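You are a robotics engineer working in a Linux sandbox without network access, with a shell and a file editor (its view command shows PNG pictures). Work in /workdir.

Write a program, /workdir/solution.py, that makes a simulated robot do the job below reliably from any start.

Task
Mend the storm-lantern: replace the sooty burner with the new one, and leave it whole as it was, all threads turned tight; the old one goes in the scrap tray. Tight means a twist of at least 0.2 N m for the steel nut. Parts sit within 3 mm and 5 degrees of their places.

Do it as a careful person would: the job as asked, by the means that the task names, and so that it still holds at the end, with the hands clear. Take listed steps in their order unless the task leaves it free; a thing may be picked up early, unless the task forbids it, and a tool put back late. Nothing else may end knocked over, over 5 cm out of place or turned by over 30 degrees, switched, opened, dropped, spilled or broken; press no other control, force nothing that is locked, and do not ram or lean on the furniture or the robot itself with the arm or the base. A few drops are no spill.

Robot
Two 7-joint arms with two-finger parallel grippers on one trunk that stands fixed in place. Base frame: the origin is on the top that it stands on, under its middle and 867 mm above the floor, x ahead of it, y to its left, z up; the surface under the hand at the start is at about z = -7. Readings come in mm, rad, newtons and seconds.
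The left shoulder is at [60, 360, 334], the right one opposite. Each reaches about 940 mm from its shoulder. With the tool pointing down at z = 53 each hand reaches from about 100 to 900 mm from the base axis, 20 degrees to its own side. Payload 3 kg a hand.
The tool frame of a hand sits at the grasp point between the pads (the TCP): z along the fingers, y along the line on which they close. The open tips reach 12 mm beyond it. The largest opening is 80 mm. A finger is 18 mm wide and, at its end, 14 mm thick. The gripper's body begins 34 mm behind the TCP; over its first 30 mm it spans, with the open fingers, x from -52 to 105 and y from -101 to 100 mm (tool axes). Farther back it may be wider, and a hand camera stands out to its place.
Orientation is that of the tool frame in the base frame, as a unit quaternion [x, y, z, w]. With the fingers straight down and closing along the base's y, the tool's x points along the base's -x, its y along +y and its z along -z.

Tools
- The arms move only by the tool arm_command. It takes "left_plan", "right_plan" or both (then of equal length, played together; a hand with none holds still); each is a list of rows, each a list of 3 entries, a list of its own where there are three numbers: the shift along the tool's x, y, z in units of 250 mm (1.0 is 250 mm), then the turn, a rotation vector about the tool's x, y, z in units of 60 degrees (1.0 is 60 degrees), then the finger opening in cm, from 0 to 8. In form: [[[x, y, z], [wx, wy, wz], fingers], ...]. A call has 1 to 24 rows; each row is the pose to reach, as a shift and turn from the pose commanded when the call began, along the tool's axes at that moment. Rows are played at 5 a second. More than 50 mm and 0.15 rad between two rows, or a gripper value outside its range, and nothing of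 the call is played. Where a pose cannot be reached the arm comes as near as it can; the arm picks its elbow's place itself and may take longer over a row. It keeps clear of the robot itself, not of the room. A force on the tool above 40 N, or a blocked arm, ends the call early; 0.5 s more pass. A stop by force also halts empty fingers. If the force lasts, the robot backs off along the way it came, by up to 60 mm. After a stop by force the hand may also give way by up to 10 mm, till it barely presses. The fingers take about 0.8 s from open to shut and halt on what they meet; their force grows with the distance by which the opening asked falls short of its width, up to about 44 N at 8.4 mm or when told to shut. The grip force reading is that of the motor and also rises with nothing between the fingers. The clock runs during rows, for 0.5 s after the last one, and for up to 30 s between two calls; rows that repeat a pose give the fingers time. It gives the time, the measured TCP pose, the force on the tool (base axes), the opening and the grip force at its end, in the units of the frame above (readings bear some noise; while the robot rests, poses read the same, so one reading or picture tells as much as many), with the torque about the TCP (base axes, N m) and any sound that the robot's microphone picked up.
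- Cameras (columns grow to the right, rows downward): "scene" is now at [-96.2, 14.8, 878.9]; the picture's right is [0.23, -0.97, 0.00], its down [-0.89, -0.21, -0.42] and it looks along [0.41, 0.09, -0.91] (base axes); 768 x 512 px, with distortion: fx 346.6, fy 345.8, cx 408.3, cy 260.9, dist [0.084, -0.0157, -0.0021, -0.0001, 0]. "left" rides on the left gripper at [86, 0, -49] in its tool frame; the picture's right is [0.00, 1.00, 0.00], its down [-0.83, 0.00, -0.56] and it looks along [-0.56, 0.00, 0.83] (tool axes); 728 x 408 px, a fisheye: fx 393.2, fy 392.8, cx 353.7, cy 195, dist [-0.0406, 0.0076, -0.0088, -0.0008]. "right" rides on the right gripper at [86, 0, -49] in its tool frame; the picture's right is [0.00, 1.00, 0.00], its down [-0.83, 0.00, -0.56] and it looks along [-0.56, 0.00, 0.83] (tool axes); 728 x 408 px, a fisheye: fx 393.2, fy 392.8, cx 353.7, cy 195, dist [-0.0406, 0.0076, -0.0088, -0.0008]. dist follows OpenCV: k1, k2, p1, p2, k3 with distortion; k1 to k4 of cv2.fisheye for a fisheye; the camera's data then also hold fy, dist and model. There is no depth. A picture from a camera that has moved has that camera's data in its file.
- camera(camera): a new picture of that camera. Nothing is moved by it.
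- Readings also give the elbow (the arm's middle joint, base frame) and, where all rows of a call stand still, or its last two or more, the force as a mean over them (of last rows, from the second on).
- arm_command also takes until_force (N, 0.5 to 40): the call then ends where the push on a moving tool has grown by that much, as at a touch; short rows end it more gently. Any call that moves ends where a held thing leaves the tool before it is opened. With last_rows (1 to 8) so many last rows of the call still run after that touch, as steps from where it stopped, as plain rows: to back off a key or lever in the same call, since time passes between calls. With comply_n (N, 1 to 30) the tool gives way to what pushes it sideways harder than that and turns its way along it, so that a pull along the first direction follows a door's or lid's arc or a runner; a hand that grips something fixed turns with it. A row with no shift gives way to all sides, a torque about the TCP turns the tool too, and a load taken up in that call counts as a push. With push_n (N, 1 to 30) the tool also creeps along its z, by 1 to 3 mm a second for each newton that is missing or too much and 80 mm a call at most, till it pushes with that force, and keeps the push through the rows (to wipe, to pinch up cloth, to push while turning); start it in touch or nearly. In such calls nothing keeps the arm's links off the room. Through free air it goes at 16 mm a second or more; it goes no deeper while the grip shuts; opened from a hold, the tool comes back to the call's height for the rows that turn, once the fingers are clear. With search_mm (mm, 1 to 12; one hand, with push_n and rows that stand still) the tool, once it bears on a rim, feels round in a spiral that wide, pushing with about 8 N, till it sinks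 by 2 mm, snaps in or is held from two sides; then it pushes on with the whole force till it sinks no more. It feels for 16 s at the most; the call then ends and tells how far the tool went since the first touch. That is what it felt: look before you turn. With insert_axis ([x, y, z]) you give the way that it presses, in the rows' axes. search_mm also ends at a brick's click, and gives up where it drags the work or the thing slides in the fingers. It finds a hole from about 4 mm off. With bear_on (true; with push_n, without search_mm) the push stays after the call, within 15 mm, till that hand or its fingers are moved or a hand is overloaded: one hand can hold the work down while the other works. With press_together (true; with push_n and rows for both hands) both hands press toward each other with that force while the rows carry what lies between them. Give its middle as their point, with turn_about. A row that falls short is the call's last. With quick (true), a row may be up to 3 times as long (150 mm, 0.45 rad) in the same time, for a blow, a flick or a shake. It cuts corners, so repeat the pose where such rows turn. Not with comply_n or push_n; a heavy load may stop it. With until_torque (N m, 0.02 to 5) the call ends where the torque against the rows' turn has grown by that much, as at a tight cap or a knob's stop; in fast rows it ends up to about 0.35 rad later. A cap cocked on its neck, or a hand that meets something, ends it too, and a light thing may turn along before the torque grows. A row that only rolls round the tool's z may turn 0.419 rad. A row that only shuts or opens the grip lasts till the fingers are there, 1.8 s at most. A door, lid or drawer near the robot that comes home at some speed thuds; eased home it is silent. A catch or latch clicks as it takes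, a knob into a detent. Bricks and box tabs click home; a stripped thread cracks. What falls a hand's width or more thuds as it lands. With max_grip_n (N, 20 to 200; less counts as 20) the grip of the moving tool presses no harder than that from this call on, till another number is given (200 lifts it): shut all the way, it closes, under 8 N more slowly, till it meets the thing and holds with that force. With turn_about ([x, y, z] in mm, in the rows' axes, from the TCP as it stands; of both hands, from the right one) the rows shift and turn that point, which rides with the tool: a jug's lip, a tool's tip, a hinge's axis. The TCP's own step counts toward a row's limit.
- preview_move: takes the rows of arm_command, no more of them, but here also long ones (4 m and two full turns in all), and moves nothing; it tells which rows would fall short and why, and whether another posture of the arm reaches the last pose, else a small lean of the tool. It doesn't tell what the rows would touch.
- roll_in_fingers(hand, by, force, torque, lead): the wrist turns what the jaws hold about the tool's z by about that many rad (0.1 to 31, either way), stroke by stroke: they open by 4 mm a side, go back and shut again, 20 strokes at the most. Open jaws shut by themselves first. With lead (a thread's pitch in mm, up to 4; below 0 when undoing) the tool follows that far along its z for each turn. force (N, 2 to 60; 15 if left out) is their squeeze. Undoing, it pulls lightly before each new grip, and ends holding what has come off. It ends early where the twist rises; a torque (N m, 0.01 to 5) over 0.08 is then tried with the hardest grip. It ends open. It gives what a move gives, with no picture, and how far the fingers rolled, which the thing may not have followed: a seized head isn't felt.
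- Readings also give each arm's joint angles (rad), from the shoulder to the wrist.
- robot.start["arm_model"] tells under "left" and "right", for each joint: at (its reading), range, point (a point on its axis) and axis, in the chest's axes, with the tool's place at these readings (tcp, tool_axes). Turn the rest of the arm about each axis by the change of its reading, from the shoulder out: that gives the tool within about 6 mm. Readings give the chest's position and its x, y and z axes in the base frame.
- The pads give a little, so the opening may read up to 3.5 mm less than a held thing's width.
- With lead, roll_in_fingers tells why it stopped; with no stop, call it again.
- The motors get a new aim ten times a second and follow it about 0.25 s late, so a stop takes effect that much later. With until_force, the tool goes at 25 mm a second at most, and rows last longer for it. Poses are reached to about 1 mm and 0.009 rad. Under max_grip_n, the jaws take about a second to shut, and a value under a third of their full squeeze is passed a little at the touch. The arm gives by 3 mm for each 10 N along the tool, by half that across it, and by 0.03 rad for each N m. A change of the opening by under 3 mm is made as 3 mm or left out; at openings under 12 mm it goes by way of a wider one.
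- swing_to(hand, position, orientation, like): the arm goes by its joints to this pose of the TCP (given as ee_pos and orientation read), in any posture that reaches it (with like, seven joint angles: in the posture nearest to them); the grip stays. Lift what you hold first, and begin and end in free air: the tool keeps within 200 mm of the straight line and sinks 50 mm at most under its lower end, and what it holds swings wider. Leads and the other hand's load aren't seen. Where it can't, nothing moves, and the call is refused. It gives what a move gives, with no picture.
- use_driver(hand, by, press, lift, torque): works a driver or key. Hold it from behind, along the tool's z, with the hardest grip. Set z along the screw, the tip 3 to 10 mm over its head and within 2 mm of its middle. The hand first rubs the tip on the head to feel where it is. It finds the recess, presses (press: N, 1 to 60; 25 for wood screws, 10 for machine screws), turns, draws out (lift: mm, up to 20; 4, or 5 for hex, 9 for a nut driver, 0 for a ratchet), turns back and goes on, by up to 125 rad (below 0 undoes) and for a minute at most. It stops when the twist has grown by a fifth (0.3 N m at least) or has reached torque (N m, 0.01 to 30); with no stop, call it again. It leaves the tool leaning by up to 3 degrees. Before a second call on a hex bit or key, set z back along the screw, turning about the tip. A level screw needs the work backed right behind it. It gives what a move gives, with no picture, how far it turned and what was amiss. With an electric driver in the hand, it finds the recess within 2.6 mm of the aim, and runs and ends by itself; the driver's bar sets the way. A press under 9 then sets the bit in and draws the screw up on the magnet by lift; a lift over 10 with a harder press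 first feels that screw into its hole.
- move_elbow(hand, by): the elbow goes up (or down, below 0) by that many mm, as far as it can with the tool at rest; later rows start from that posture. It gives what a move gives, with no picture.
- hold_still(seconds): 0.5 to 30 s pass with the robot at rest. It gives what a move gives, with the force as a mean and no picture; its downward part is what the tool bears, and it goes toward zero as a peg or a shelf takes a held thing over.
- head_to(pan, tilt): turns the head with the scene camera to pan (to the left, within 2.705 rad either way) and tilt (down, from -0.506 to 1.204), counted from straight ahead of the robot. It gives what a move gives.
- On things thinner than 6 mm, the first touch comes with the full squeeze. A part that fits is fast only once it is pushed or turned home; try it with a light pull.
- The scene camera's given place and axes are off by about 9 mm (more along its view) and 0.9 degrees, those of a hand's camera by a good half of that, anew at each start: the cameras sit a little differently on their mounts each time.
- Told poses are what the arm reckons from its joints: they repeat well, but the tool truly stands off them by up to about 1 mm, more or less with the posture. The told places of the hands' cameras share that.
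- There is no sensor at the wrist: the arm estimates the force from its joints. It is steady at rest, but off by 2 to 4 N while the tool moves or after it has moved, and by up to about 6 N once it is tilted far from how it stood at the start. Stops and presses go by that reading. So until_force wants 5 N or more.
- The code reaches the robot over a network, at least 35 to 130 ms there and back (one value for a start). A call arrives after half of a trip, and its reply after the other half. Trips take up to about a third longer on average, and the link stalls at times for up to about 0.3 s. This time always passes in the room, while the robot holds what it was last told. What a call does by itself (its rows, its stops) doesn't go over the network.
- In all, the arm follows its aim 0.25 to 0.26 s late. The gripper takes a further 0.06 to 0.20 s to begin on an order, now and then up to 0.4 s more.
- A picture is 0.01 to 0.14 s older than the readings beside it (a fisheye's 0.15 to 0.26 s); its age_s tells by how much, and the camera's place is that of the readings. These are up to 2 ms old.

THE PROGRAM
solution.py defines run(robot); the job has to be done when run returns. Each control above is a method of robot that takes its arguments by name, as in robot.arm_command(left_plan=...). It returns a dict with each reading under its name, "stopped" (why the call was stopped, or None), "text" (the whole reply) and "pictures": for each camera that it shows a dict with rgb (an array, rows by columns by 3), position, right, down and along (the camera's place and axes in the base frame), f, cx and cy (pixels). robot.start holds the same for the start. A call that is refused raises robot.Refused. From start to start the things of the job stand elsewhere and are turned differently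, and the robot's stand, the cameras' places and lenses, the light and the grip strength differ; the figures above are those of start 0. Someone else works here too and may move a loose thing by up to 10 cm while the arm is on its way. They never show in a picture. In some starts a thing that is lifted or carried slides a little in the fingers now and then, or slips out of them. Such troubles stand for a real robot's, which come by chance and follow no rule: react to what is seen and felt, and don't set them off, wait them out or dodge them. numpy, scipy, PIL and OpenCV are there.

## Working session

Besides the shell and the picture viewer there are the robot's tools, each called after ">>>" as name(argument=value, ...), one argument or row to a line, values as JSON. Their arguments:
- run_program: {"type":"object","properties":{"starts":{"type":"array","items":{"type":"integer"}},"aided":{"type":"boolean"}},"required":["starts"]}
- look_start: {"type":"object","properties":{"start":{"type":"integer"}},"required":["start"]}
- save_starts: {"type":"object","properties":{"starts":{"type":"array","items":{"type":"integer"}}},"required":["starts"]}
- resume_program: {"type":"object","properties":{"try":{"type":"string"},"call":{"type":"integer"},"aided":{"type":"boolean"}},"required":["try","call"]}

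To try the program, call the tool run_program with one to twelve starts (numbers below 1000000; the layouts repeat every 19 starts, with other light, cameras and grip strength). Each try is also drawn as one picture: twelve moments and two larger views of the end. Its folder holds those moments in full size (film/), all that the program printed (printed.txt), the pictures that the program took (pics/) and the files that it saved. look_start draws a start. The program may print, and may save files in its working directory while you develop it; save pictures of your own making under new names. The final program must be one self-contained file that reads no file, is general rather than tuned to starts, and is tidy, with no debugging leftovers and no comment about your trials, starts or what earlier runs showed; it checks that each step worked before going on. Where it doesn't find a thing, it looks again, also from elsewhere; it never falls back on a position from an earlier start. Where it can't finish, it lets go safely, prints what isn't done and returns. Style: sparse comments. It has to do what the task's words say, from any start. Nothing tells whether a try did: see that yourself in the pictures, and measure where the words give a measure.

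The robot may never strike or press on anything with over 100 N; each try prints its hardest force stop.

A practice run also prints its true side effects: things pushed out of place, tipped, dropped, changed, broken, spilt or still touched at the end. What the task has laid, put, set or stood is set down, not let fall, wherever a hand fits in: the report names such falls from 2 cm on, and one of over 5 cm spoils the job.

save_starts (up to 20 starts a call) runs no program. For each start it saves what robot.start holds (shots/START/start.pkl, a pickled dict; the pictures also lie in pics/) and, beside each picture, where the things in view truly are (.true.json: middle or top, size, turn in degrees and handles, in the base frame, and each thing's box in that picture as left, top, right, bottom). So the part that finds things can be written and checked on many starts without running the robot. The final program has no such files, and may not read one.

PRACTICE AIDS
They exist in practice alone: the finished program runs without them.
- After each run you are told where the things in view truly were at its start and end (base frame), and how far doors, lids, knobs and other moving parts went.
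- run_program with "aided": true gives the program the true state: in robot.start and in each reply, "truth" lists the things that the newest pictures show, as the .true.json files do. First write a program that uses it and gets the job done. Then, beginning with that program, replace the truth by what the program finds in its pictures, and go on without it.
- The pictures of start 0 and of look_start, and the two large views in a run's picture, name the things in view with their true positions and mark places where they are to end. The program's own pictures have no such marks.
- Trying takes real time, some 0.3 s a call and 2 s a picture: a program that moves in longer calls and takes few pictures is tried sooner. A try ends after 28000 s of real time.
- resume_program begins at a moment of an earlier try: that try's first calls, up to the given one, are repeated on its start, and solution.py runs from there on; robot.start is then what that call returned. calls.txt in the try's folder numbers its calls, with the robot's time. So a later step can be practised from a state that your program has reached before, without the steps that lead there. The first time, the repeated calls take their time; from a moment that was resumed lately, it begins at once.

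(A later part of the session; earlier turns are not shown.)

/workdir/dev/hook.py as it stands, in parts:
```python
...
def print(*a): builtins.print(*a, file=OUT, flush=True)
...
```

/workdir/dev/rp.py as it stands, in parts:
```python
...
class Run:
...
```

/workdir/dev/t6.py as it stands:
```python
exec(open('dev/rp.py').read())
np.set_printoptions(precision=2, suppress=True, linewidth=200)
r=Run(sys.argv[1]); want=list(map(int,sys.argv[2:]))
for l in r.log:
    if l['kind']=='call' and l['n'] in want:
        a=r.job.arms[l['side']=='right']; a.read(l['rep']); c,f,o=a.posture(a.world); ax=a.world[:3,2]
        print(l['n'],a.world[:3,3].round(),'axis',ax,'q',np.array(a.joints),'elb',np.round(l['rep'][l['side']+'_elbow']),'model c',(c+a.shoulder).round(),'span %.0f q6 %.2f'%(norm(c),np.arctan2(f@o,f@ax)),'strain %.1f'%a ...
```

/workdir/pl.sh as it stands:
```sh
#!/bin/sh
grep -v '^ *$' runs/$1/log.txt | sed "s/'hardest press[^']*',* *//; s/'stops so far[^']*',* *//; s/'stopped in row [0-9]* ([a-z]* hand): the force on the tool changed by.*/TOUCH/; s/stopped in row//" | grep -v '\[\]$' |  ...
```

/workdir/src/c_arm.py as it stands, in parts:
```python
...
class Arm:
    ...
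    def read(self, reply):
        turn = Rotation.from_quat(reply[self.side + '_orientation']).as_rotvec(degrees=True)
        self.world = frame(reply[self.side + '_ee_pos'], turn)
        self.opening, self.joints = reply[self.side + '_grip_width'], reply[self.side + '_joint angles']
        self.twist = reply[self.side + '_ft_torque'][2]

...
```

View /workdir/v/a.png

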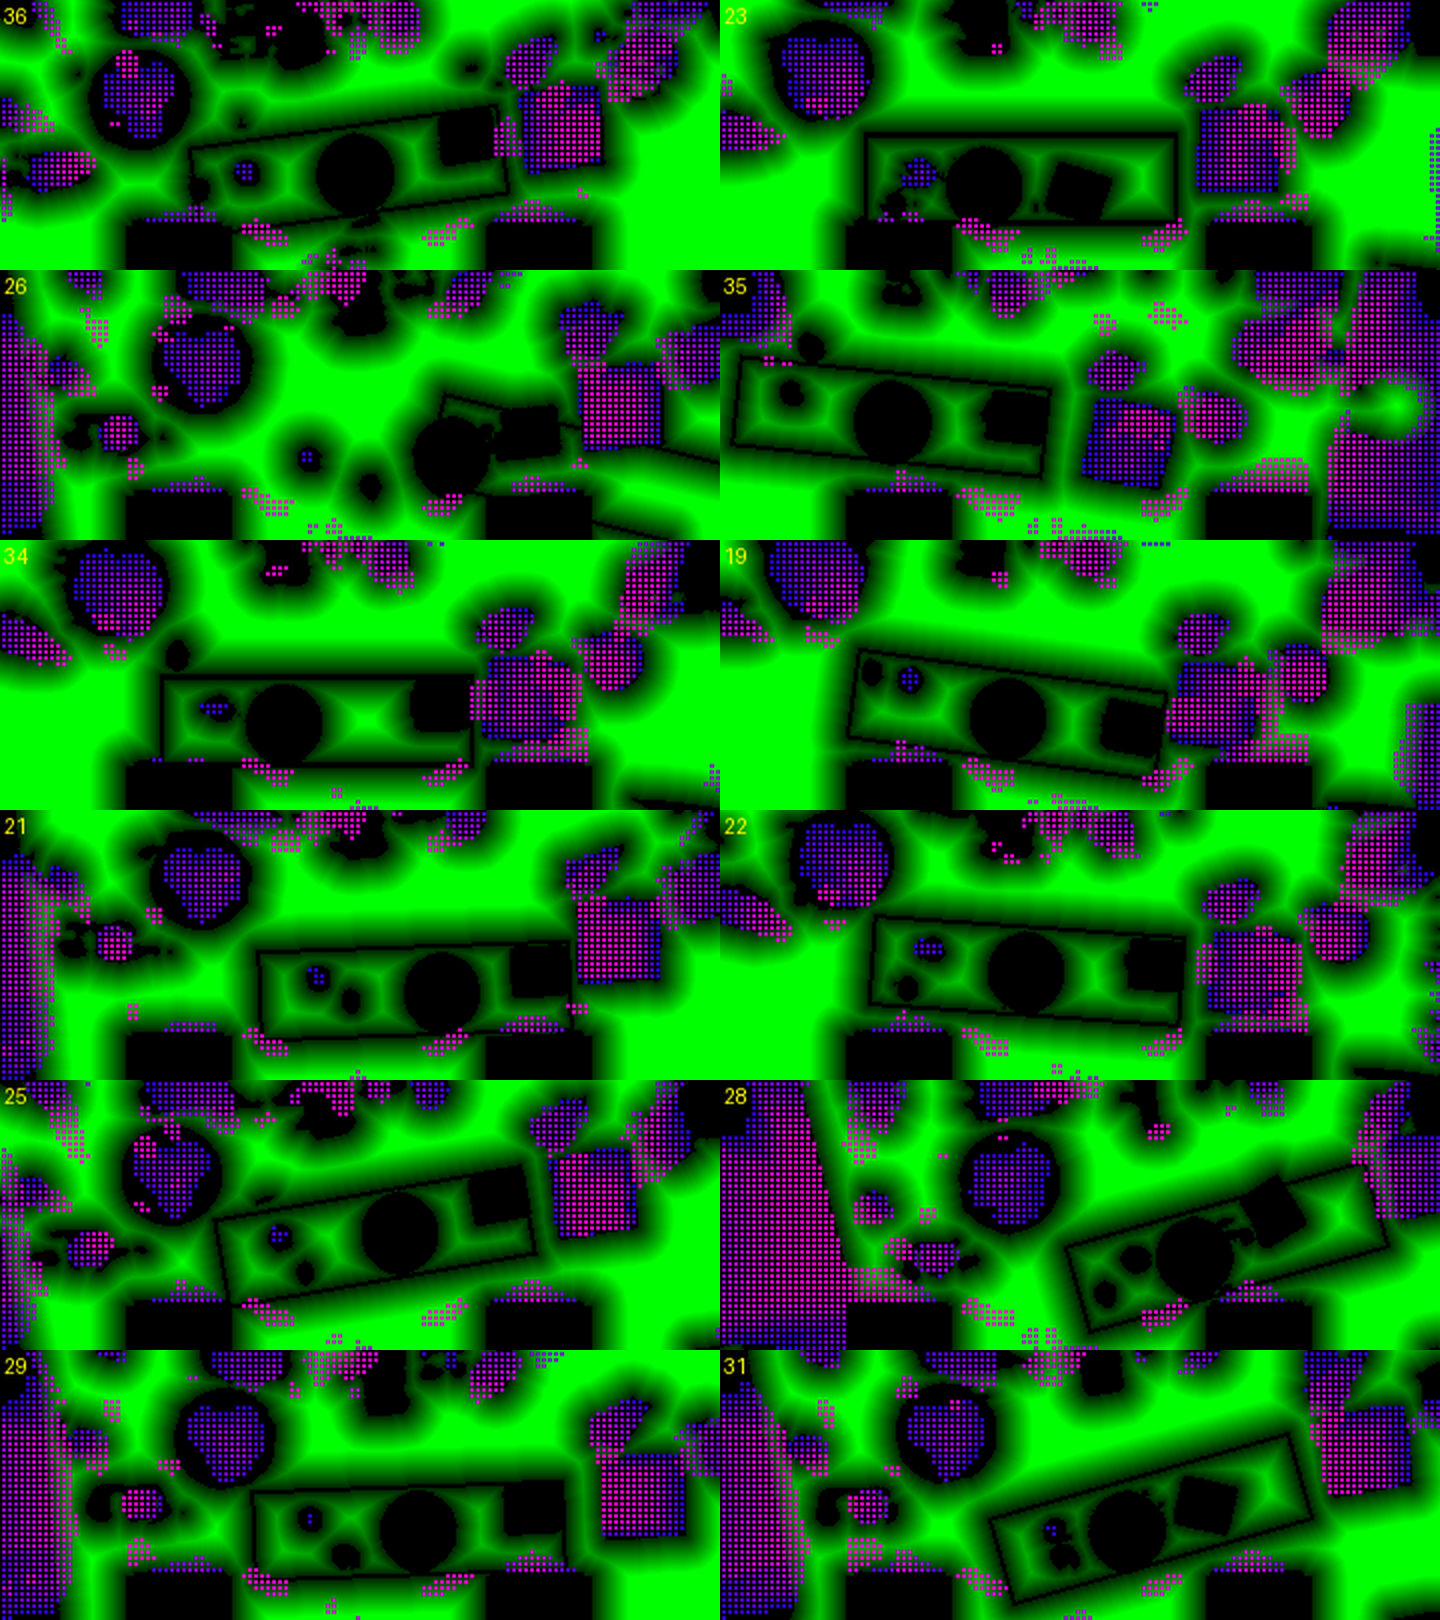

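```bash
cd /workdir && for s in 34 35 29; do echo == $s; ./pl.sh 016_start$s 200 | grep -v '  turn' | grep -v '^Trying.*passed its' | grep -B4 -A3 -E 'passed its limit|met something'; done; echo == 26;  ./pl.sh 016_start26 200 | grep -v '^Trying.*passed its'| grep -B8 -A26 'sooty burner left'
```

```text
== 34
 711.7 watch #437 r new burner [422 -171 87] err [0.3 0.3 0.3] tilt 51/51 s0.58 rel [12.9 0. 2.2]
 716.0 #439 right [420.6 -168. 13.7] f [-0.4, 0.3, 2.0] [TOUCH
 718.5 watch #442 r new burner [422 -171 16] err [0.3 -0.5 -0.1] tilt 51/52 s0.62
 730.8 swing r [0.3 0. -0.3 2.4 0.8 1.3 0.6] [440 -201 207] 
 732.7 #449 right [440.1 -201.4 77.8] f [-2.0, -0.9, 2.8] [' 7 (right hand): the force on the tool passed its limit at 40 N (the readings are from after the']
 743.2 watch #455 r new burner [422 -171 16] err [0.1 -0.2 -0.5] tilt 51/52 s0.71
 749.8 grip #460 r [421.3 -169.3 13.5] off [0.3 -0.1 -0.1] yaw 120 lean 1 w 33.2 gf 27.9 f [-0.1 -0.7 1.3] elb 594 new burner [423 -171 16] err [-0.9 -0.2 -0.5] tilt 51/52
 759.7 watch #466 r new burner [396 -120 88] err [-0.1 -0. -1.2] tilt 2/1 s0.70 rel [8.6 -0.1 -7.6]
== 35
 668.7 DONE #409 remove ['nut'] real 1188
 673.9 watch #413 r lantern [295 370 96] err [-0.7 -0.8 -1.1] yaw -99 e0.2 s0.78 | hood [295 370 176] err [-0.6 -0.4 -1.3] yaw -99 e0.1 s0.78 rel [0.4 -0. 167.5]
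 675.4 watch #415 r lantern [295 370 96] err [-0.8 -1. -1.1] yaw -99 e0.2 s0.80 | hood [295 370 176] err [-0.6 -0.3 -1.7] yaw -99 e0.1 s0.81 rel [0.7 -0. 167.1]
 682.7 grip #420 r [293.8 369.4 169.1] off [-0.6 -0.3 -0.2] yaw 81 lean 0 w 65.3 gf 24.9 f [-0.3 0. 0.3] elb 470 hood [294 370 176] err [0.4 -0.3 -1.7] yaw -99 e0.1
 694.8 #426 right [402.7 -187.5 129.3] f [-1.5, -1.6, -2.6] [' 5 (right hand): the force on the tool passed its limit at 63 N (the readings are from after the']
 701.7 #430 right [420.3 -191.6 89.5] f [-0.5, -0.7, -3.1] [' 7 (right hand): the force on the tool passed its limit at 40 N (the readings are from after the']
 708.2 watch #435 r hood [425 -189 86] err [-5.3 -2.9 1.1] yaw -150 e-0.2 tilt 1/30 s0.04 rel [-0.1 0. -1.]
 709.7 #436 right [422.5 -191.4 66.1] f [-1.8, -0.2, -3.1] [' 3 (right hand): the force on the tool passed its limit at 49 N (the readings are from after the']
 716.4 watch #441 r hood [427 -192 84] err [-7.3 0.7 2.4] yaw -180 e-0.2 tilt 0/30 s0.03 rel [0.3 0. -2.]
 718.0 #442 right [421.4 -191.5 50.9] f [-1.4, -0.8, -1.0] [' 4 (right hand): the force on the tool passed its limit at 64 N (the readings are from after the']
 724.6 watch #447 r hood [425 -195 83] err [-5.7 3.5 2.7] yaw 150 e0.2 tilt 2/30 s0.03 rel [0.4 0.1 -2.7]
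 729.1 #449 right [419.3 -192.3 8.8] f [-0.8, -1.0, 1.0] [TOUCH
 731.6 watch #452 r hood [420 -192 16] err [-0.5 0.1 -0.9] yaw 150 e0.3 s0.72
== 29
 456.5 watch #283 l lantern [239 -115 100] err [-0.9 -0.2 -0.8] yaw -80 e0.5 s0.75 | hood [239 -115 180] err [-0.9 -0.3 -0.9] yaw -79 e-0.4 s0.72 rel [-0.1 0. 167.6]
 458.1 watch #285 l lantern [239 -115 100] err [-0.7 -0.2 -0.8] yaw -80 e0.6 s0.67 | hood [239 -115 180] err [-0.7 -0.3 -0.6] yaw -79 e-0.4 s0.61 rel [-0. 0. 167.9]
 463.3 grip #288 l [238.3 -115.4 174.3] off [0. -0.1 -0.1] yaw -79 lean 0 w 65.2 gf 26.1 f [-0.5 1.3 1.5] elb 637 hood [238 -115 180] err [0.3 -0.3 -0.6] yaw -79 e-0.4
 472.0 watch #294 l hood [420 -24 89] err [-0. -0.2 -0.5] yaw -120 e-0.1 s0.58 rel [-0.2 -0. -0.4]
 475.4 #296 left [420.4 -23.8 28.] f [-0.5, 0.1, 0.6] [' 6 (left hand): the force on the tool passed its limit at 40 N (the readings are from after the ']
 485.9 swing l [0. -0.5 -0.2 2.7 -0.1 0.9 -0.6] [419 431 278] 
 488.2 watch #303 l hood [420 432 89] err [-0.4 0.3 -1.1] yaw -30 e0.0 tilt 0/1 s0.65 rel [-0.2 -0. -0.1]
 492.8 #305 left [419.9 432. 13.8] f [-0.5, -0.8, 0.7] [TOUCH
--
 912.0 grip #583 l [247.9 -168.9 192.5] off [-0.6 0. 0.2] yaw -20 lean 0 w 26.0 gf 17.5 f [-0.1 -0.8 1.2] elb 624 nut [248 -169 185] err [0.5 0.1 -0.7]
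 915.9 turn -244 w 25.6 tz 0.11 [(100, -80), (180, 33), (184, -100)]
 922.2 watch #589 l lantern [239 -115 100] err [-0.3 0.6 -1.2] yaw -80 e-0.1 s0.61 | nut [248 -169 184] err [0.2 0.3 -0.2] s0.68 rel [-55.1 0.1 185.7]
 927.4 #593 left [248.3 -168.8 205.9] f [-0.4, 0.6, 1.4] [TOUCH
Trying again: the hand met something
 933.0 watch #599 l lantern [239 -115 100] err [-0.1 -0.1 -1.1] yaw -80 e-0.5 s0.62 | nut [248 -169 184] err [0.4 -0.5 -0.2] s0.66 rel [-55.3 -0.3 185.6]
 940.0 grip #604 l [248.3 -169. 191.8] off [-0.1 0.5 -0.] yaw -20 lean 0 w 26.4 gf 18.1 f [-0.1 0.2 0.2] elb 623 nut [248 -169 184] err [0.4 -0.5 -0.2]
 943.7 turn -244 w 25.6 tz 0.25 [(100, -80), (180, 33), (184, 21)]
== 26
 511.9 watch #323 l chimney [396 -120 121] err [0.1 -0.1 0.4] s0.58 rel [-0. -0. 0.]
 517.0 #325 left [396.9 -120.2 98.3] f [1.1, 0.1, 0.4] [TOUCH
 519.8 watch #328 l chimney [397 -120 52] err [-0. -0.2 0.1] s0.80
 519.8 DONE #328 remove ['chimney'] real 917
 526.4 watch #331 l lantern [225 -185 99] err [-0.5 -0. -0.6] yaw -68 e0.2 s0.73 | sooty burner [224 -185 68] err [0.5 0.1 -0.6] s0.37 rel [0.2 0. 70.7]
 528.7 watch #333 l lantern [225 -185 99] err [-0.6 -0.1 -0.7] yaw -68 e0.1 s0.69 | sooty burner [224 -185 68] err [0.8 -0.2 -1.5] s0.53 rel [-0.3 -0.2 69.9]
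 534.0 grip #336 l [224.5 -185.4 76.] off [-0.3 -0.2 0.5] yaw -32 lean 0 w 33.0 gf 26.7 f [-0.9 -1. 1.2] elb 575 sooty burner [224 -185 68] err [0.8 -0.2 -1.5]
 537.1 #338 left [224.8 -184.6 193.9] f [0.3, -1.3, -0.8] ['heard: thud', ' 4 (left hand): the held thing left the tool; the commanded pose is now the measured one']
Trying again: the sooty burner left the fingers
 543.1 inspect #343 True sooty burner [361 -147 14] err [180.7 -543.1 0.4] tilt 121/90 s0.46
 554.9 swing l [0.5 -0.5 -1.2 1.9 -0.4 1.4 0.1] [380 770 450] 
 557.4 #347 right [512.3 -732.6 140.5] f [-2.1, -0.4, 5.2] [' 10 (right hand): the force on the tool passed its limit at 79 N (the readings are from after th']
 560.5 #348 right [525. -729.1 127.5] f [-0.8, -0.5, 5.9] [' 8 (right hand): the force on the tool passed its limit at 43 N (the readings are from after the']
 565.4 #349 right [541.1 -681. 109.4] f [0.2, -1.5, -0.1] [' 17 (right hand): the force on the tool passed its limit at 46 N (the readings are from after th']
 576.9 swing r [-0.6 0.5 -0.1 1.9 0.1 0.9 0.4] [543 -693 120] 
 578.4 watch #355 r sooty burner [361 -147 14] err [180.7 -543.1 0.4] tilt 121/90 s0.01
Trying again: the sooty burner is not where it was
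 584.6 inspect #360 False sooty burner [361 -147 14] err [188.2 -541.4 0.7] tilt 121/90 s0.02
 592.9 swing r [0.3 -0.4 0.1 2.2 0.3 1.8 0.4] [343 -160 419] 
 601.2 swing r [0.5 -0.5 -1.2 1.9 -0.4 1.4 0.1] [380 -769 450] 
 606.7 swing l [-0.2 -0.5 -0.1 2.3 -0.2 1.8 -0.2] [344 480 420] 
 625.9 swing l [0.9 0.2 0.1 1.9 -0. 1. -1.4] [369 -159 269] 
 627.6 inspect #387 True sooty burner [361 -147 14] err [-1. -0.4 -1.6] tilt 121/90 s0.48
Trying again: no hand can get at the sooty burner
Trying again: no hand can get at the sooty burner
Trying again: no hand can get at the sooty burner
Trying again: no hand can get at the sooty burner
Trying again: no hand can get at the sooty burner
Trying again: no hand can get at the sooty burner
Trying again: no hand can get at the sooty burner
Trying again: no hand can get at the sooty burner
Trying again: no hand can get at the sooty burner
 627.6 DONE #387 scrap [] real 1087
Stopped: it went wrong too often. Not done: put the sooty burner in the scrap tray; fit the new burner; fit the chimney; fit the hood; put a nut on and run it down; put a nut on and run it down; tight
 627.6 DONE #387 <lambda> [] real 1087
```

```bash
cd /workdir && ./pl.sh 016_start31 200 | grep -B7 -A3 -E 'not where it was|met something|left the tool' | head -90
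```

```text
 685.4 #448 left [234.6 -93.3 192.2] f [0.5, 0.0, 0.8] [TOUCH
 687.2 watch #450 l lantern [237 -94 100] err [-0.2 -0.4 -0.3] yaw -56 e-0.4 s0.65 | hood [235 -93 216] err [-0.8 0.8 1.2] yaw -58 e1.4 tilt 6/12 s0.21 rel [0.6 0.2 1.6]
 692.0 #452 left [237.8 -95.2 191.1] f [-0.1, -0.3, 0.7] [TOUCH
 693.8 watch #454 l lantern [237 -94 100] err [0.3 -0.3 -0.3] yaw -56 e-0.3 s0.67 | hood [240 -96 215] err [1.1 -2. 3.2] yaw -58 e1.6 tilt 5/12 s0.19 rel [-4.4 0.2 -0.2]
 700.5 #458 left [233.6 -90.5 182.] f [2.7, -5.5, -2.2] [TOUCH
 702.5 watch #460 l lantern [235 -94 101] err [-0.5 0.6 -1.3] yaw -58 e0.3 s0.44 | hood [233 -90 212] err [2.9 -3.4 0.] yaw -58 e1.7 tilt 2/7 s0.09 rel [-4.9 0.3 3.2]
 713.1 watch #467 l lantern [234 -94 100] err [-1.7 3.3 -1.6] yaw -59 e-0.8 s0.48 | hood [234 -93 180] err [-0.5 -0. -0.] yaw -60 e0.5 s0.50 rel [-2.6 0.1 169.3]
Trying again: the lantern is not where it was
 720.8 inspect #471 True lantern [234 -94 100] err [-0.8 0.7 -3.1] yaw -59 e-0.7 s0.60
 720.8 DONE #471 install ['hood'] real 1251
 727.4 watch #474 l nut [373 73 6] err [-1.7 -0.1 -0.2] s0.74
--
 762.8 watch #503 l lantern [232 -90 100] err [0.2 -0.2 -3.] yaw -59 e0.2 s0.53 | nut [204 -43 208] err [-0.4 -1. -0.7] s0.84 rel [0.3 -0.1 0.1]
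 766.7 #506 left [205.2 -43.5 208.2] f [1.8, -0.8, 0.8] [TOUCH
 767.8 watch #508 l lantern [232 -90 100] err [-0.1 -0. -3.] yaw -59 e0.1 s0.55 | nut [205 -42 207] err [-0.1 -0.8 -0.3] s0.85 rel [0.3 -0.1 0.1]
 772.1 #510 left [203.1 -43.1 193.9] f [1.8, -0.2, 2.7] [TOUCH
 774.6 watch #513 l lantern [231 -89 100] err [0.9 -0.9 -3.] yaw -59 e-0.0 s0.61 | nut [203 -42 186] err [0.2 -0.7 -0.2] s0.81 rel [55.3 0.3 189.5]
 777.6 watch #515 l lantern [231 -89 100] err [1.2 -0.5 -2.9] yaw -59 e-0.2 s0.60 | nut [203 -42 186] err [0.5 -0.3 -0.] s0.76 rel [55.2 0.4 189.6]
 780.9 #517 left [204.2 -42.9 207.2] f [0.2, -0.9, 1.1] [TOUCH
Trying again: the hand met something
 784.0 watch #521 l lantern [231 -89 100] err [1.2 -0.3 -2.9] yaw -59 e0.1 s0.61 | nut [203 -42 186] err [0.4 -0.2 -0.1] s0.75 rel [55.2 0.3 189.6]
Trying again: the nut has not followed its thread
 789.2 watch #525 l lantern [231 -89 100] err [1.2 -0.4 -2.9] yaw -59 e0.1 s0.62 | nut [203 -42 186] err [0.4 -0.3 -0.2] s0.74 rel [55.2 0.3 189.5]
--
 857.8 grip #567 l [204.4 -41.1 191.5] off [0.1 0.2 0.5] yaw 5 lean 0 w 25.9 gf 17.6 f [0.6 -0.4 1.1] elb 645 nut [205 -41 183] err [-0.7 -0.3 -0.]
 861.9 turn -268 w 25.9 tz 0.03 [(100, -60), (183, -65), (6, 126)]
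 868.2 watch #573 l lantern [232 -89 100] err [-0.6 0. -2.8] yaw -60 e-0.1 s0.59 | nut [205 -41 183] err [-0.9 -0.2 -0.7] s0.69 rel [55. -0. 185.8]
 873.2 grip #576 l [204.2 -41.2 190.4] off [0.1 0. 0.1] yaw 5 lean 0 w 26.0 gf 17.4 f [1.2 0.7 0.2] elb 630 nut [205 -41 183] err [-0.9 -0.2 -0.7]
 877.3 turn -268 w 26.0 tz 0.03 [(100, -60), (182, 26), (6, 126)]
 883.1 watch #582 l lantern [232 -89 100] err [0.2 -0.4 -2.7] yaw -60 e-0.2 s0.61 | nut [205 -41 182] err [-0.4 -0.7 0.] s0.70 rel [55.1 0.3 185.5]
 887.9 #586 left [205.5 -41.8 206.1] f [0.8, 0.2, -0.8] [TOUCH
Trying again: the hand met something
 894.8 swing l [0.7 -0.3 0.5 2.6 0.2 0.9 0.7] [204 -41 261] 
 896.0 watch #594 l lantern [232 -89 100] err [-0.1 0.1 -2.7] yaw -60 e-0.1 s0.63 | nut [205 -41 182] err [-0.5 -0.3 -0.3] s0.78 rel [54.9 0.1 185.1]
 902.9 grip #599 l [204.1 -41.3 189.5] off [-0.4 0. -0.2] yaw -23 lean 0 w 26.0 gf 17.6 f [0.8 2.5 1.2] elb 657 nut [205 -41 182] err [-0.5 -0.3 -0.3]
--
 918.2 grip #609 l [204.3 -41.7 188.9] off [-0. -0.1 -0.1] yaw -23 lean 0 w 25.9 gf 17.6 f [0.5 0. 2.1] elb 655 nut [204 -41 181] err [0.3 -0.6 0.]
 921.1 turn -240 w 25.9 tz -0.01 [(100, -60), (180, -95), (6, 126)]
 927.0 watch #614 l lantern [232 -89 100] err [-0.2 -0.5 -2.7] yaw -60 e-0.2 s0.63 | nut [204 -41 180] err [0.4 -0.7 0.4] s0.81 rel [55. 0. 183.8]
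 933.7 grip #619 l [204.4 -41.6 188.2] off [-0. 0.1 -0.2] yaw -23 lean 0 w 25.9 gf 17.3 f [1.1 -1.4 2.3] elb 653 nut [204 -41 180] err [0.4 -0.7 0.4]
 936.7 turn -240 w 26.3 tz 0.26 [(100, -62), (180, 179), (6, 126)]
 943.2 watch #624 l lantern [233 -90 100] err [-0.5 -1.2 -2.6] yaw -62 e0.2 s0.62 | nut [206 -42 180] err [0.3 -0.6 0.1] s0.80 rel [55.2 0.2 183.4]
 948.2 grip #627 l [206.4 -42.4 188.3] off [0.1 0.2 0.2] yaw -25 lean 0 w 26.5 gf 16.8 f [1.4 4.2 2.3] elb 648 nut [206 -42 180] err [0.3 -0.6 0.1]
 951.1 #628 left [205.6 -40.4 186.8] f [-2.5, 4.0, 1.9] [' 12 (left hand): the held thing left the tool; the commanded pose is now the measured one']
 951.1 turn -240 w 11.9 tz 0.07 [(100, -64), (180, 177), (6, 126)]
Trying again: 12 (left hand): the held thing left the tool; the commanded pose is now the measured one
 961.9 swing l [0.9 -0.3 0.3 2.6 0.1 0.8 0.2] [206 -42 257] 
 963.1 watch #636 l lantern [234 -111 100] err [-1.5 19.8 -2.6] yaw -64 e2.2 s0.12 | nut [210 -61 180] err [-3.7 18.4 0.1] s0.17 rel [55.2 0.2 183.4]
Trying again: the lantern is not where it was
 973.1 inspect #640 True lantern [234 -111 100] err [-0.3 0.2 -3.] yaw -64 e-0.1 s0.72
 980.2 swing l [1.1 -0.2 0.1 2.5 0. 0.8 0.3] [209 -61 253] 
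 981.2 watch #646 l lantern [234 -111 100] err [0.2 -0.4 -3.] yaw -64 e0.1 s0.68 | nut [210 -61 180] err [-0.3 -0.8 -0.2] s0.82 rel [55.3 0.2 183.5]
 987.9 grip #651 l [209.8 -61.8 187.9] off [0.1 0. 0.1] yaw -51 lean 0 w 25.9 gf 17.4 f [0.9 -1.1 1.7] elb 654 nut [210 -61 180] err [-0.3 -0.8 -0.2]
 990.5 turn -212 w 26.2 tz 0.37 [(100, -78), (180, 148), (6, 126)]
 996.1 watch #656 l lantern [223 -117 100] err [0.1 -1.2 -2.9] yaw -78 e-0.3 s0.66 | nut [212 -63 180] err [-0. -1.3 -1.1] s0.80 rel [55. 0. 182.5]
Trying again: the lantern has moved
 999.0 watch #659 l lantern [223 -117 100] err [0.5 -0.9 -2.9] yaw -78 e0.0 s0.66 | nut [212 -63 180] err [-0.3 -0.7 -0.4] s0.84 rel [55.5 0.3 183.2]
1005.7 grip #664 l [211.7 -63.4 187.5] off [0. 0.3 -0.1] yaw -51 lean 0 w 26.0 gf 17.3 f [0.7 -0.1 1.3] elb 654 nut [212 -63 180] err [-0.3 -0.7 -0.4]
1008.5 #665 left [211.5 -61.2 186.] f [1.1, 3.6, 1.5] [' 10 (left hand): the held thing left the tool; the commanded pose is now the measured one']
1008.5 turn -212 w 12.6 tz 0.14 [(101, -84), (181, 140), (6, 126)]
Trying again: 10 (left hand): the held thing left the tool; the commanded pose is now the measured one
1021.7 swing l [0.5 -0.5 -1.2 1.9 -0.4 1.4 0.1] [379 770 449] 
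1033.0 swing r [1.6 -0.6 -0.5 2.8 -0.4 0.9 -3.1] [212 -63 253] 
1034.1 watch #676 r lantern [220 -135 100] err [0.3 -0.1 -2.2] yaw -83 e-0.6 s0.62 | nut [214 -80 180] err [-0.3 -0. 0.3] s0.78 rel [55.5 0.3 183.2]
Trying again: the lantern is not where it was
1047.1 inspect #680 True lantern [220 -135 100] err [-0.5 -0.8 -2.1] yaw -83 e-0.5 s0.65
1057.9 swing r [1.2 -0.6 -0.2 2.9 -0.1 0.9 -3.3] [212 -80 254] 
1058.9 watch #686 r lantern [220 -135 100] err [0.3 -0.2 -2.1] yaw -83 e-0.3 s0.63 | nut [214 -80 180] err [-0.5 -0.5 0.1] s0.80 rel [55.2 0.4 182.9]
```

```bash
cd /workdir && ./pl.sh 016_start31 220 | grep -E 'hood' | head -14; echo; ./pl.sh 016_start25 220 | grep -E -A3 'new burner' | sed -n 1,40p; echo;  ./pl.sh 016_start28 200 | grep -B6 -A2 -E 'has moved'; ./pl.sh 016_start25 200 | grep -B6 -A2 -E 'has moved'
```

```text
 446.3 watch #280 l lantern [237 -94 100] err [0.9 0.2 -0.1] yaw -56 e-0.5 s0.66 | hood [238 -94 180] err [0.1 0.1 -0.3] yaw -56 e-0.4 s0.72 rel [-0.2 -0.1 167.5]
 447.8 watch #282 l lantern [237 -94 100] err [1. -0.3 -0.1] yaw -56 e-0.5 s0.56 | hood [238 -94 180] err [0.1 -0.4 0.1] yaw -56 e-0.5 s0.65 rel [-0.2 -0.1 167.9]
 452.8 grip #285 l [238.2 -93.9 175.2] off [0.1 0.5 0.1] yaw -57 lean 0 w 65.1 gf 28.0 f [0.7 -1. 0.6] elb 643 hood [239 -94 180] err [-0.9 -0.4 0.1] yaw -56 e-0.5
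 460.7 watch #291 l hood [420 -24 89] err [0.4 0.3 -0.2] yaw -30 e0.1 s0.69 rel [-0.3 0. 0.1]
 467.7 watch #296 l hood [420 -23 20] err [0.1 -0.7 -0.4] yaw -30 e-0.1 s0.65
 467.7 DONE #296 remove ['hood'] real 825
 648.5 watch #416 l hood [420 -23 20] err [-0.4 -0.6 -0.6] yaw -30 e0.0 s0.66
 653.9 grip #420 l [419.8 -23.1 14.9] off [0.2 0.5 0.5] yaw -30 lean 0 w 65.1 gf 27.0 f [1.2 -0.8 0.2] elb 559 hood [420 -23 20] err [-0.4 -0.6 -0.6] yaw -30 e0.0
 660.3 watch #425 l lantern [237 -94 100] err [0.4 -0.1 -0.3] yaw -56 e-0.3 s0.70 | hood [238 -94 249] err [-0.4 -0.2 0.7] yaw -59 e2.7 tilt 3/0 s0.26 rel [-0.2 0. 2.4]
 662.1 watch #427 l lantern [237 -94 100] err [1.4 -0.6 -0.3] yaw -56 e-0.1 s0.65 | hood [238 -94 216] err [0.3 -0.1 0.3] yaw -59 e2.7 tilt 0/3 s0.27 rel [-0.3 0. 2.6]
 668.1 watch #433 l lantern [237 -94 100] err [0.2 -0.5 -0.3] yaw -56 e-0.3 s0.60 | hood [239 -95 216] err [-0.1 -0.2 0.4] yaw -59 e2.6 tilt 3/0 s0.26 rel [-0.6 -0. 2.4]
 674.1 watch #439 l lantern [237 -94 100] err [0.1 -0.2 -0.3] yaw -56 e-0.3 s0.61 | hood [237 -94 216] err [-0. -0. 0.] yaw -59 e2.6 tilt 3/0 s0.26 rel [-0.6 -0. 2.2]
 680.2 watch #445 l lantern [237 -94 100] err [0.2 -0.4 -0.3] yaw -56 e-0.5 s0.66 | hood [238 -96 215] err [0.4 0. 0.2] yaw -59 e1.1 tilt 1/0 s0.33 rel [-1.6 0.2 3.2]
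 687.2 watch #450 l lantern [237 -94 100] err [-0.2 -0.4 -0.3] yaw -56 e-0.4 s0.65 | hood [235 -93 216] err [-0.8 0.8 1.2] yaw -58 e1.4 tilt 6/12 s0.21 rel [0.6 0.2 1.6]

 115.0 inspect #72 True new burner [214 108 28] err [-0.2 0.9 -2.] s0.66
 122.6 swing r [0.5 -0.7 -0.3 2.9 -0.2 1. -0.6] [363 -280 267] 
 124.2 inspect #79 True scrap tray [363 -280 16] err [-0.2 -0.7 1.2] yaw -80 e0.6 s0.80
 124.2 DONE #79 get_bearings [] real 210
--
 521.2 watch #325 l new burner [214 108 28] err [0.1 -0. -0.4] s0.53
 525.9 grip #328 l [214.1 108.4 36.5] off [-0. 0.4 -0.1] yaw -84 lean 0 w 32.9 gf 28.4 f [1.2 -0.2 1.1] elb 625 new burner [214 108 28] err [0.1 -0. -0.4]
 536.1 swing l [1.1 -0.1 -0. 2.3 -0. 0.9 -1.1] [291 -79 280] 
 537.3 watch #336 l lantern [291 -80 97] err [0.4 0.3 0.1] yaw -92 e-0.2 s0.65 | new burner [291 -80 228] err [0.2 0.1 -0.1] tilt 1/0 s0.60 rel [-0.6 -0. -0.2]
 539.5 watch #338 l lantern [291 -80 97] err [0. 0.1 0.] yaw -92 e-0.2 s0.60 | new burner [292 -79 86] err [-0.7 -0.2 -0.5] tilt 0/1 s0.49 rel [-0.7 -0. 0.1]
 547.3 watch #345 l lantern [291 -80 97] err [0.4 0.2 -0.1] yaw -92 e-0.2 s0.62 | new burner [292 -80 67] err [-0.4 0. -1.3] s0.42 rel [-0.1 -0.2 70.5]
 547.3 DONE #345 install ['new burner'] real 928
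 557.2 watch #350 l chimney [420 24 51] err [0. -0.4 0.2] s0.70
 564.8 grip #355 l [419.4 23.6 96.6] off [-0.5 -0. -0.6] yaw -30 lean 0 w 54.7 gf 18.2 f [2.7 -0.1 -0.3] elb 615 chimney [420 23 51] err [0. 0.6 0.2]
 571.9 watch #360 l lantern [291 -80 97] err [-0.1 -0. -0.1] yaw -92 e0.0 s0.67 | chimney [291 -80 259] err [0.2 0.2 1.] tilt 1/0 s0.49 rel [-0.9 -0.1 -1.3]

1053.0 turn -8 w 26.0 tz 0.27 [(101, -69), (181, 48), (181, -48)]
1055.1 turn -8 w 26.0 tz 0.21 [(101, -69), (181, 48), (181, -49)]
1057.3 turn -8 w 25.5 tz 0.11 [(101, -70), (181, 48), (181, -49)]
1059.5 turn -8 w 25.8 tz 0.44 [(101, -70), (181, 48), (181, -49)]
1061.7 turn -8 w 26.0 tz 0.29 [(101, -70), (181, 48), (181, -50)]
1065.9 watch #687 l lantern [253 -225 101] err [0.2 0. -0.4] yaw -67 e-0.4 s0.57 | nut [274 -276 181] err [0.6 0.2 -0.3] s0.68 rel [-55.2 -0.3 180.9]
Trying again: the lantern has moved
1074.3 swing l [1.2 0.4 0.1 1.7 -0. 1. 1.1] [274 -275 254] 
1075.4 watch #693 l lantern [253 -225 101] err [0.6 0.3 -0.4] yaw -67 e-0.2 s0.65 | nut [274 -276 181] err [1.3 0.5 -0.4] s0.69 rel [-55.3 -0.3 180.7]
1021.8 turn -8 w 25.6 tz 0.54 [(97, -93), (177, 31), (177, -26)]
1023.9 turn -8 w 26.0 tz 0.41 [(97, -93), (177, 30), (177, -27)]
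1026.0 turn -8 w 26.0 tz 0.23 [(97, -94), (177, 29), (177, -27)]
1028.1 turn -8 w 25.6 tz 0.07 [(97, -94), (177, 29), (177, -27)]
1030.2 turn -8 w 25.6 tz 0.29 [(97, -94), (177, 28), (178, -27)]
1034.2 watch #687 r lantern [291 -86 97] err [0.5 -0.3 0.2] yaw -94 e-0.5 s0.59 | nut [295 -31 177] err [0.9 -0.5 0.9] s0.68 rel [55.1 -0.2 181.4]
Trying again: the lantern has moved
1040.5 swing r [1.3 -0.3 -0.4 2.6 -0.2 0.8 -3.2] [296 -32 251] 
1041.5 watch #693 r lantern [291 -86 97] err [0.2 0.1 0.2] yaw -94 e-0.1 s0.69 | nut [295 -31 177] err [0.2 0.1 1.1] s0.79 rel [55.2 -0.2 181.6]
```

```bash
cd /workdir && ./pl.sh 016_start25 220 | awk '$1>570 && $1<640'; ./pl.sh 016_start25 220 | awk '$1>975' | cut -c1-170; cat > dev/t8.py <<'E'
exec(open('dev/rp.py').read())
r=Run(sys.argv[1]); name=sys.argv[2]; last=None
for l in r.log:
    if l['kind']=='bench': continue
    tr=l.get('truth') or l.get('rep',{}).get('truth') or []
    for x in tr:
        if x['name']==name and 'centre' in x:
            cur=np.r_[x['centre'],x['yaw']/3,x.get('tilt',0)/2]
            if last is None or np.abs(cur-last).max()>1.1: print(l['n'],x['centre'],x['yaw'],x.get('tilt')); last=cur
E
python3 dev/t8.py 016_start25 'new burner' | tail -12
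```

```text
 571.9 watch #360 l lantern [291 -80 97] err [-0.1 -0. -0.1] yaw -92 e0.0 s0.67 | chimney [291 -80 259] err [0.2 0.2 1.] tilt 1/0 s0.49 rel [-0.9 -0.1 -1.3]
 574.6 watch #362 l lantern [291 -80 97] err [-0.1 -0.1 -0.1] yaw -92 e-0.1 s0.61 | chimney [291 -80 125] err [-0.6 -0.6 -0.1] s0.58 rel [-0.8 -0.1 0.2]
 583.2 watch #369 l lantern [291 -80 97] err [0.1 -0.1 -0.1] yaw -92 e0.1 s0.58 | chimney [292 -80 109] err [-0.6 -0.4 -0.2] s0.52 rel [-0.2 -0.4 150.6]
 583.2 DONE #369 install ['chimney'] real 984
 588.8 watch #373 l hood [539 -264 17] err [0.1 -0. -0.6] yaw -150 e0.1 s0.65
 594.1 grip #377 l [539.4 -264. 12.] off [0.3 0. 0.6] yaw -150 lean 0 w 65.2 gf 29.7 f [2.5 0.4 2.5] elb 345 hood [539 -264 17] err [0.1 -0. -0.6] yaw -150 e0.1
 601.3 watch #382 l lantern [291 -80 97] err [0.5 -0.1 -0.1] yaw -92 e0.2 s0.74 | hood [291 -80 249] err [0.1 -0.1 0.4] yaw -92 e0.1 tilt 1/0 s0.47 rel [-0.3 0.1 -0.9]
 603.0 watch #384 l lantern [291 -80 97] err [0.1 -0. -0.1] yaw -92 e-0.1 s0.76 | hood [292 -80 213] err [-0.6 -0.4 0.5] yaw -92 e0.0 tilt 0/1 s0.46 rel [-0.3 0.1 -1.2]
 612.9 watch #391 l lantern [291 -80 97] err [0.1 -0.3 -0.1] yaw -92 e0.0 s0.64 | hood [291 -80 178] err [0.4 -0.6 -0.5] yaw -92 e-0.1 s0.58 rel [-0.3 -0.3 168.3]
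 612.9 DONE #391 install ['hood'] real 1028
 621.6 swing l [0.7 -0.4 -0.1 2.6 -0.1 0.8 -1.6] [396 144 257] 
 623.8 watch #398 l nut [396 144 3] err [0.2 -1.2 -0.4] s0.62
 628.2 grip #401 l [395.9 143. 10.2] off [-0.3 0.1 -0.4] yaw -126 lean 0 w 26.2 gf 30.2 f [2.1 -0.6 1.2] elb 593 nut [396 144 3] err [0.2 -1.2 -0.4]
 633.1 watch #405 l lantern [291 -80 97] err [0.3 0.4 -0.1] yaw -92 e0.2 s0.70 | nut [293 -25 243] err [0.2 -0. 0.2] s0.74 rel [0.6 0. -0.9]
 634.9 watch #407 l lantern [291 -80 97] err [0.3 1.4 -0.1] yaw -92 e0.2 s0.69 | nut [293 -24 207] err [-0.6 0.2 0.3] tilt 0/1 s0.83 rel [0.8 -0. -1.]
 639.6 #411 left [293.4 -25.5 204.2] f [2.5, 0.3, -1.4] [TOUCH
 975.8 turn -8 w 25.6 tz -0.02 [(97, -93), (178, 89), (177, -10)]
 977.8 turn -8 w 25.6 tz 0.08 [(97, -93), (178, 88), (177, -13)]
 979.7 turn -8 w 25.6 tz 0.27 [(97, -93), (178, 88), (177, -19)]
 981.7 turn -8 w 25.6 tz 0.32 [(97, -93), (178, 88), (177, -25)]
 983.7 turn -8 w 26.0 tz 0.24 [(97, -93), (178, 88), (177, -26)]
 985.7 turn -8 w 26.0 tz 0.21 [(97, -93), (178, 88), (177, -26)]
 987.7 turn -8 w 25.6 tz 0.09 [(97, -93), (178, 88), (177, -26)]
 991.8 watch #648 r lantern [292 -79 97] err [0.1 -0.3 0.3] yaw -93 e0.1 s0.59 | nut [289 -134 177] err [0.3 -0.2 0.6] s0.68 rel [-54.9 -0. 181.1]
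 991.8 DONE #648 tighten ['nut'] real 1729
1000.2 swing r [1.7 -0.4 -0.7 2.6 -0.3 0.9 -3.1] [295 -24 270] 
1001.4 watch #655 r lantern [292 -79 97] err [-0.1 0.3 0.3] yaw -93 e-0.0 s0.68 | nut [295 -24 178] err [-0.1 0.3 -0.] s0.78 rel [55.1 -0.2 181.4]
1007.8 grip #660 r [294.9 -23.9 185.9] off [0. -0.2 -0.1] yaw 248 lean 0 w 25.6 gf 38.0 f [1. -0.8 0.7] elb 655 nut [295 -24 178] err [-0.1 0.3 -0.]
1010.1 turn -8 w 25.6 tz 0.04 [(97, -93), (178, 80), (178, -26)]
1012.0 turn -8 w 25.6 tz 0.13 [(97, -93), (177, 72), (177, -26)]
1013.9 turn -8 w 25.6 tz -0.02 [(97, -93), (177, 63), (177, -26)]
1015.9 turn -8 w 25.6 tz 0.14 [(97, -93), (177, 54), (178, -26)]
1017.8 turn -8 w 25.6 tz 0.29 [(97, -93), (177, 47), (177, -26)]
1019.8 turn -8 w 25.6 tz 0.39 [(97, -93), (177, 39), (177, -26)]
1021.8 turn -8 w 25.6 tz 0.54 [(97, -93), (177, 31), (177, -26)]
1023.9 turn -8 w 26.0 tz 0.41 [(97, -93), (177, 30), (177, -27)]
1026.0 turn -8 w 26.0 tz 0.23 [(97, -94), (177, 29), (177, -27)]
1028.1 turn -8 w 25.6 tz 0.07 [(97, -94), (177, 29), (177, -27)]
1030.2 turn -8 w 25.6 tz 0.29 [(97, -94), (177, 28), (178, -27)]
1034.2 watch #687 r lantern [291 -86 97] err [0.5 -0.3 0.2] yaw -94 e-0.5 s0.59 | nut [295 -31 177] err [0.9 -0.5 0.9] s0.68 rel [55.1 -0.2 181.4]
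Trying again: the lantern has moved
1040.5 swing r [1.3 -0.3 -0.4 2.6 -0.2 0.8 -3.2] [296 -32 251] 
1041.5 watch #693 r lantern [291 -86 97] err [0.2 0.1 0.2] yaw -94 e-0.1 s0.69 | nut [295 -31 177] err [0.2 0.1 1.1] s0.79 rel [55.2 -0.2 181.6]
1048.1 grip #698 r [295.2 -31.1 185.8] off [-0. -0.2 -0.3] yaw 248 lean 0 w 25.6 gf 37.4 f [-0.1 0.3 0.9] elb 659 nut [295 -31 177] err [0.2 0.1 1.1]
1050.4 turn -8 w 26.0 tz 0.41 [(97, -94), (177, 28), (177, -27)]
1052.3 turn -8 w 26.0 tz 0.18 [(97, -95), (177, 27), (177, -28)]
1054.1 turn -8 w 25.6 tz 0.0 [(97, -95), (177, 27), (177, -28)]
1056.1 turn -8 w 25.6 tz 0.27 [(97, -95), (177, 27), (177, -28)]
1058.1 turn -8 w 26.0 tz 0.25 [(97, -95), (177, 26), (177, -28)]
1060.1 turn -8 w 26.0 tz 0.16 [(97, -95), (177, 25), (177, -28)]
1062.0 turn -8 w 25.6 tz 0.17 [(97, -95), (177, 25), (177, -28)]
1064.0 turn -8 w 25.6 tz 0.39 [(97, -95), (177, 25), (177, -28)]
1066.2 turn -8 w 26.0 tz 0.19 [(97, -98), (177, 22), (178, -31)]
1068.3 turn -8 w 26.0 tz 0.07 [(97, -98), (177, 21), (178, -31)]
1072.3 watch #723 r lantern [287 -85 97] err [0. -0.2 0.2] yaw -98 e-0.0 s0.59 | nut [294 -31 177] err [0.5 0.2 0.7] s0.76 rel [54.9 0.2 181.2]
1072.3 DONE #723 tighten ['nut'] real 1980
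1072.3 DONE #723 <lambda> [] real 1980
1072.3 DONE #723 <lambda> [] real 1980
1081.4 swing r [0.5 -0.5 -1.2 1.9 -0.4 1.5 0.1] [379 -769 450] 
332 [292.0, -79.0, 272.0] 24.0 0
335 [291.0, -80.0, 228.0] 24.0 0
337 [292.0, -79.0, 86.0] 23.0 1
340 [291.0, -80.0, 82.0] 23.0 2
341 [292.0, -79.0, 78.0] 23.0 2
342 [292.0, -80.0, 67.0] 23.0 1
469 [292.0, -78.0, 67.0] 23.0 0
584 [292.0, -80.0, 67.0] 23.0 0
668 [292.0, -78.0, 67.0] 22.0 0
685 [290.0, -78.0, 67.0] 21.0 0
686 [295.0, -89.0, 72.0] 51.0 54
716 [291.0, -89.0, 72.0] 48.0 53
```

```bash
cd /workdir && ./pl.sh 016_start22 200 | grep -B8 -A8 'forearm leant' | grep -v turn | head -24; python3 dev/t6.py 016_start22 329 330; python3 dev/t6.py 016_start34 449;  python3 dev/t6.py 016_start29 296; ./pl.sh 016_start19 200 | grep -B2 'twist' | head -30; for s in 19 21 22 23 25 26 28 29 31 34 35 36; do echo -n "$s: "; ./pl.sh 016_start$s 200 | grep -B1 "DONE.*remove" | grep -o '[lr] [a-z]* \[[-0-9 ]*\] err' | sed 's/ err//' | tr '\n' ';'; echo; done
```

```text
 504.5 watch #309 l scrap tray [290 -154 16] err [-0.9 -0.1 0.9] yaw -94 e0.5 s0.65 | sooty burner [289 -154 103] err [0.4 -0.2 -0.3] tilt 1/0 s0.67 rel [-0.5 0.1 -0.8]
 509.2 #311 left [289.1 -154.3 39.7] f [-0.1, 0.4, 0.3] [TOUCH
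 511.6 watch #314 l sooty burner [289 -154 32] err [-0.1 0.9 -1.3] s0.52
 511.6 DONE #314 scrap [] real 896
 520.3 watch #319 l new burner [243 342 28] err [0.6 0.6 -1.3] s0.50
 527.1 grip #324 l [243.3 342.1 23.7] off [-0.3 -0.5 0.] yaw 12 lean 30 w 33.7 gf 25.4 f [1.1 0.3 -0.5] elb 632 new burner [243 342 28] err [0.6 0.6 -1.3]
 539.4 REFUSED swing_to it found no way there; nothing moved
Trying again: the arm would have to twist
 544.0 #330 left [323. 360.2 95.8] f [-1.0, -0.4, -0.5] ['the left forearm leant on something, up to 15 N', ' 5 (left hand): the arm was blocked; the commanded pose is now the measured one']
Trying again: 5 (left hand): the arm was blocked; the commanded pose is now the measured one
 549.2 #331 left [323.5 360.4 214.5] f [-0.1, -1.3, -0.9] ['the left forearm leant on something, up to 9 N']
 559.9 swing l [0.5 0.1 0.6 2.1 -0. 1.4 0.1] [227 -47 244] 
 561.7 watch #337 l new burner [228 -48 97] err [-0.6 0. 0.5] s0.62 rel [6.6 -0.1 -11.3]
 566.0 #339 left [228.4 -48.4 23.6] f [-1.2, -0.7, 0.5] [TOUCH
 568.5 watch #342 l new burner [228 -48 28] err [0.5 -0.3 -1.4] s0.59
 580.9 swing l [0.5 -0.5 -1.2 1.9 -0.4 1.4 0.1] [380 769 449] 
 589.2 swing r [0.9 -0. 0.1 2.9 0. 0.3 -0.1] [227 -48 101] 
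 590.2 watch #352 r new burner [228 -48 28] err [0.2 -0.3 -1.5] s0.68
 597.0 grip #357 r [228.8 -48.6 36.] off [0.6 -0.3 0.5] yaw 66 lean 0 w 33.0 gf 24.3 f [-0.6 1. 2.] elb 620 new burner [229 -49 28] err [-0.8 0.7 -1.5]
330 [323. 360.  96.] axis [-0.01  0.5  -0.87] q [ 2.22  0.88 -1.37  3.    0.95  0.61 -1.77] elb [-28. 109. 524.] model c [254. 302. 302.] span 204 q6 0.55 strain inf
449 [ 440. -201.   78.] axis [-0.4   0.67 -0.62] q [ 0.33  0.39 -0.21  2.38  0.99  1.15  0.36] elb [ 250. -314.  596.] model c [ 450. -340.  255.] span 398 q6 1.02 strain 4.8
296 [420. -24.  28.] axis [ 0.01  0.01 -1.  ] q [ 1.08  0.54 -0.23  2.26  0.28  0.37 -1.47] elb [185. 165. 564.] model c [359.  39. 235.] span 450 q6 0.36 strain 0.1
 470.6 DONE #280 unscrew ['nut'] real 841
 478.6 REFUSED swing_to it found no way there; nothing moved
Trying again: the arm would have to twist
 484.2 REFUSED swing_to it found no way there; nothing moved
Trying again: the arm would have to twist
 488.4 REFUSED swing_to it found no way there; nothing moved
Trying again: the arm would have to twist
 493.0 REFUSED swing_to it found no way there; nothing moved
Trying again: the arm would have to twist
 498.6 REFUSED swing_to it found no way there; nothing moved
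Trying again: the arm would have to twist
 503.4 REFUSED swing_to it found no way there; nothing moved
Trying again: the arm would have to twist
19: r nut [373 -24 1];r nut [372 -95 1];r hood [444 288 15];r chimney [420 96 48];
21: l nut [372 0 2];l nut [373 73 2];l hood [445 -288 16];l chimney [397 -120 49];
22: l nut [397 -143 3];l nut [395 -96 3];l hood [468 287 17];l chimney [419 24 51];
23: r nut [372 25 1];
25: r nut [396 144 3];r nut [276 240 12];r hood [539 -264 17];r chimney [420 24 51];
26: l nut [348 1 4];l nut [277 1 13];l hood [349 120 18];l chimney [397 -120 52];
28: l nut [348 -48 7];l nut [253 -48 16];l hood [228 96 21];l chimney [396 -169 54];
29: l nut [372 72 6];l nut [396 -336 6];l hood [420 432 20];l chimney [421 -168 53];
31: l nut [373 73 6];l nut [323 120 6];l hood [420 -23 20];l chimney [421 -192 54];
34: r nut [276 -24 12];r nut [371 -24 3];r hood [420 96 17];r chimney [396 265 50];
35: l nut [492 408 2];r nut [421 241 2];r hood [420 -192 16];r chimney [324 241 58];
36: l nut [395 216 -2];l nut [420 -192 -2];l hood [565 -241 12];l chimney [396 95 45];
```

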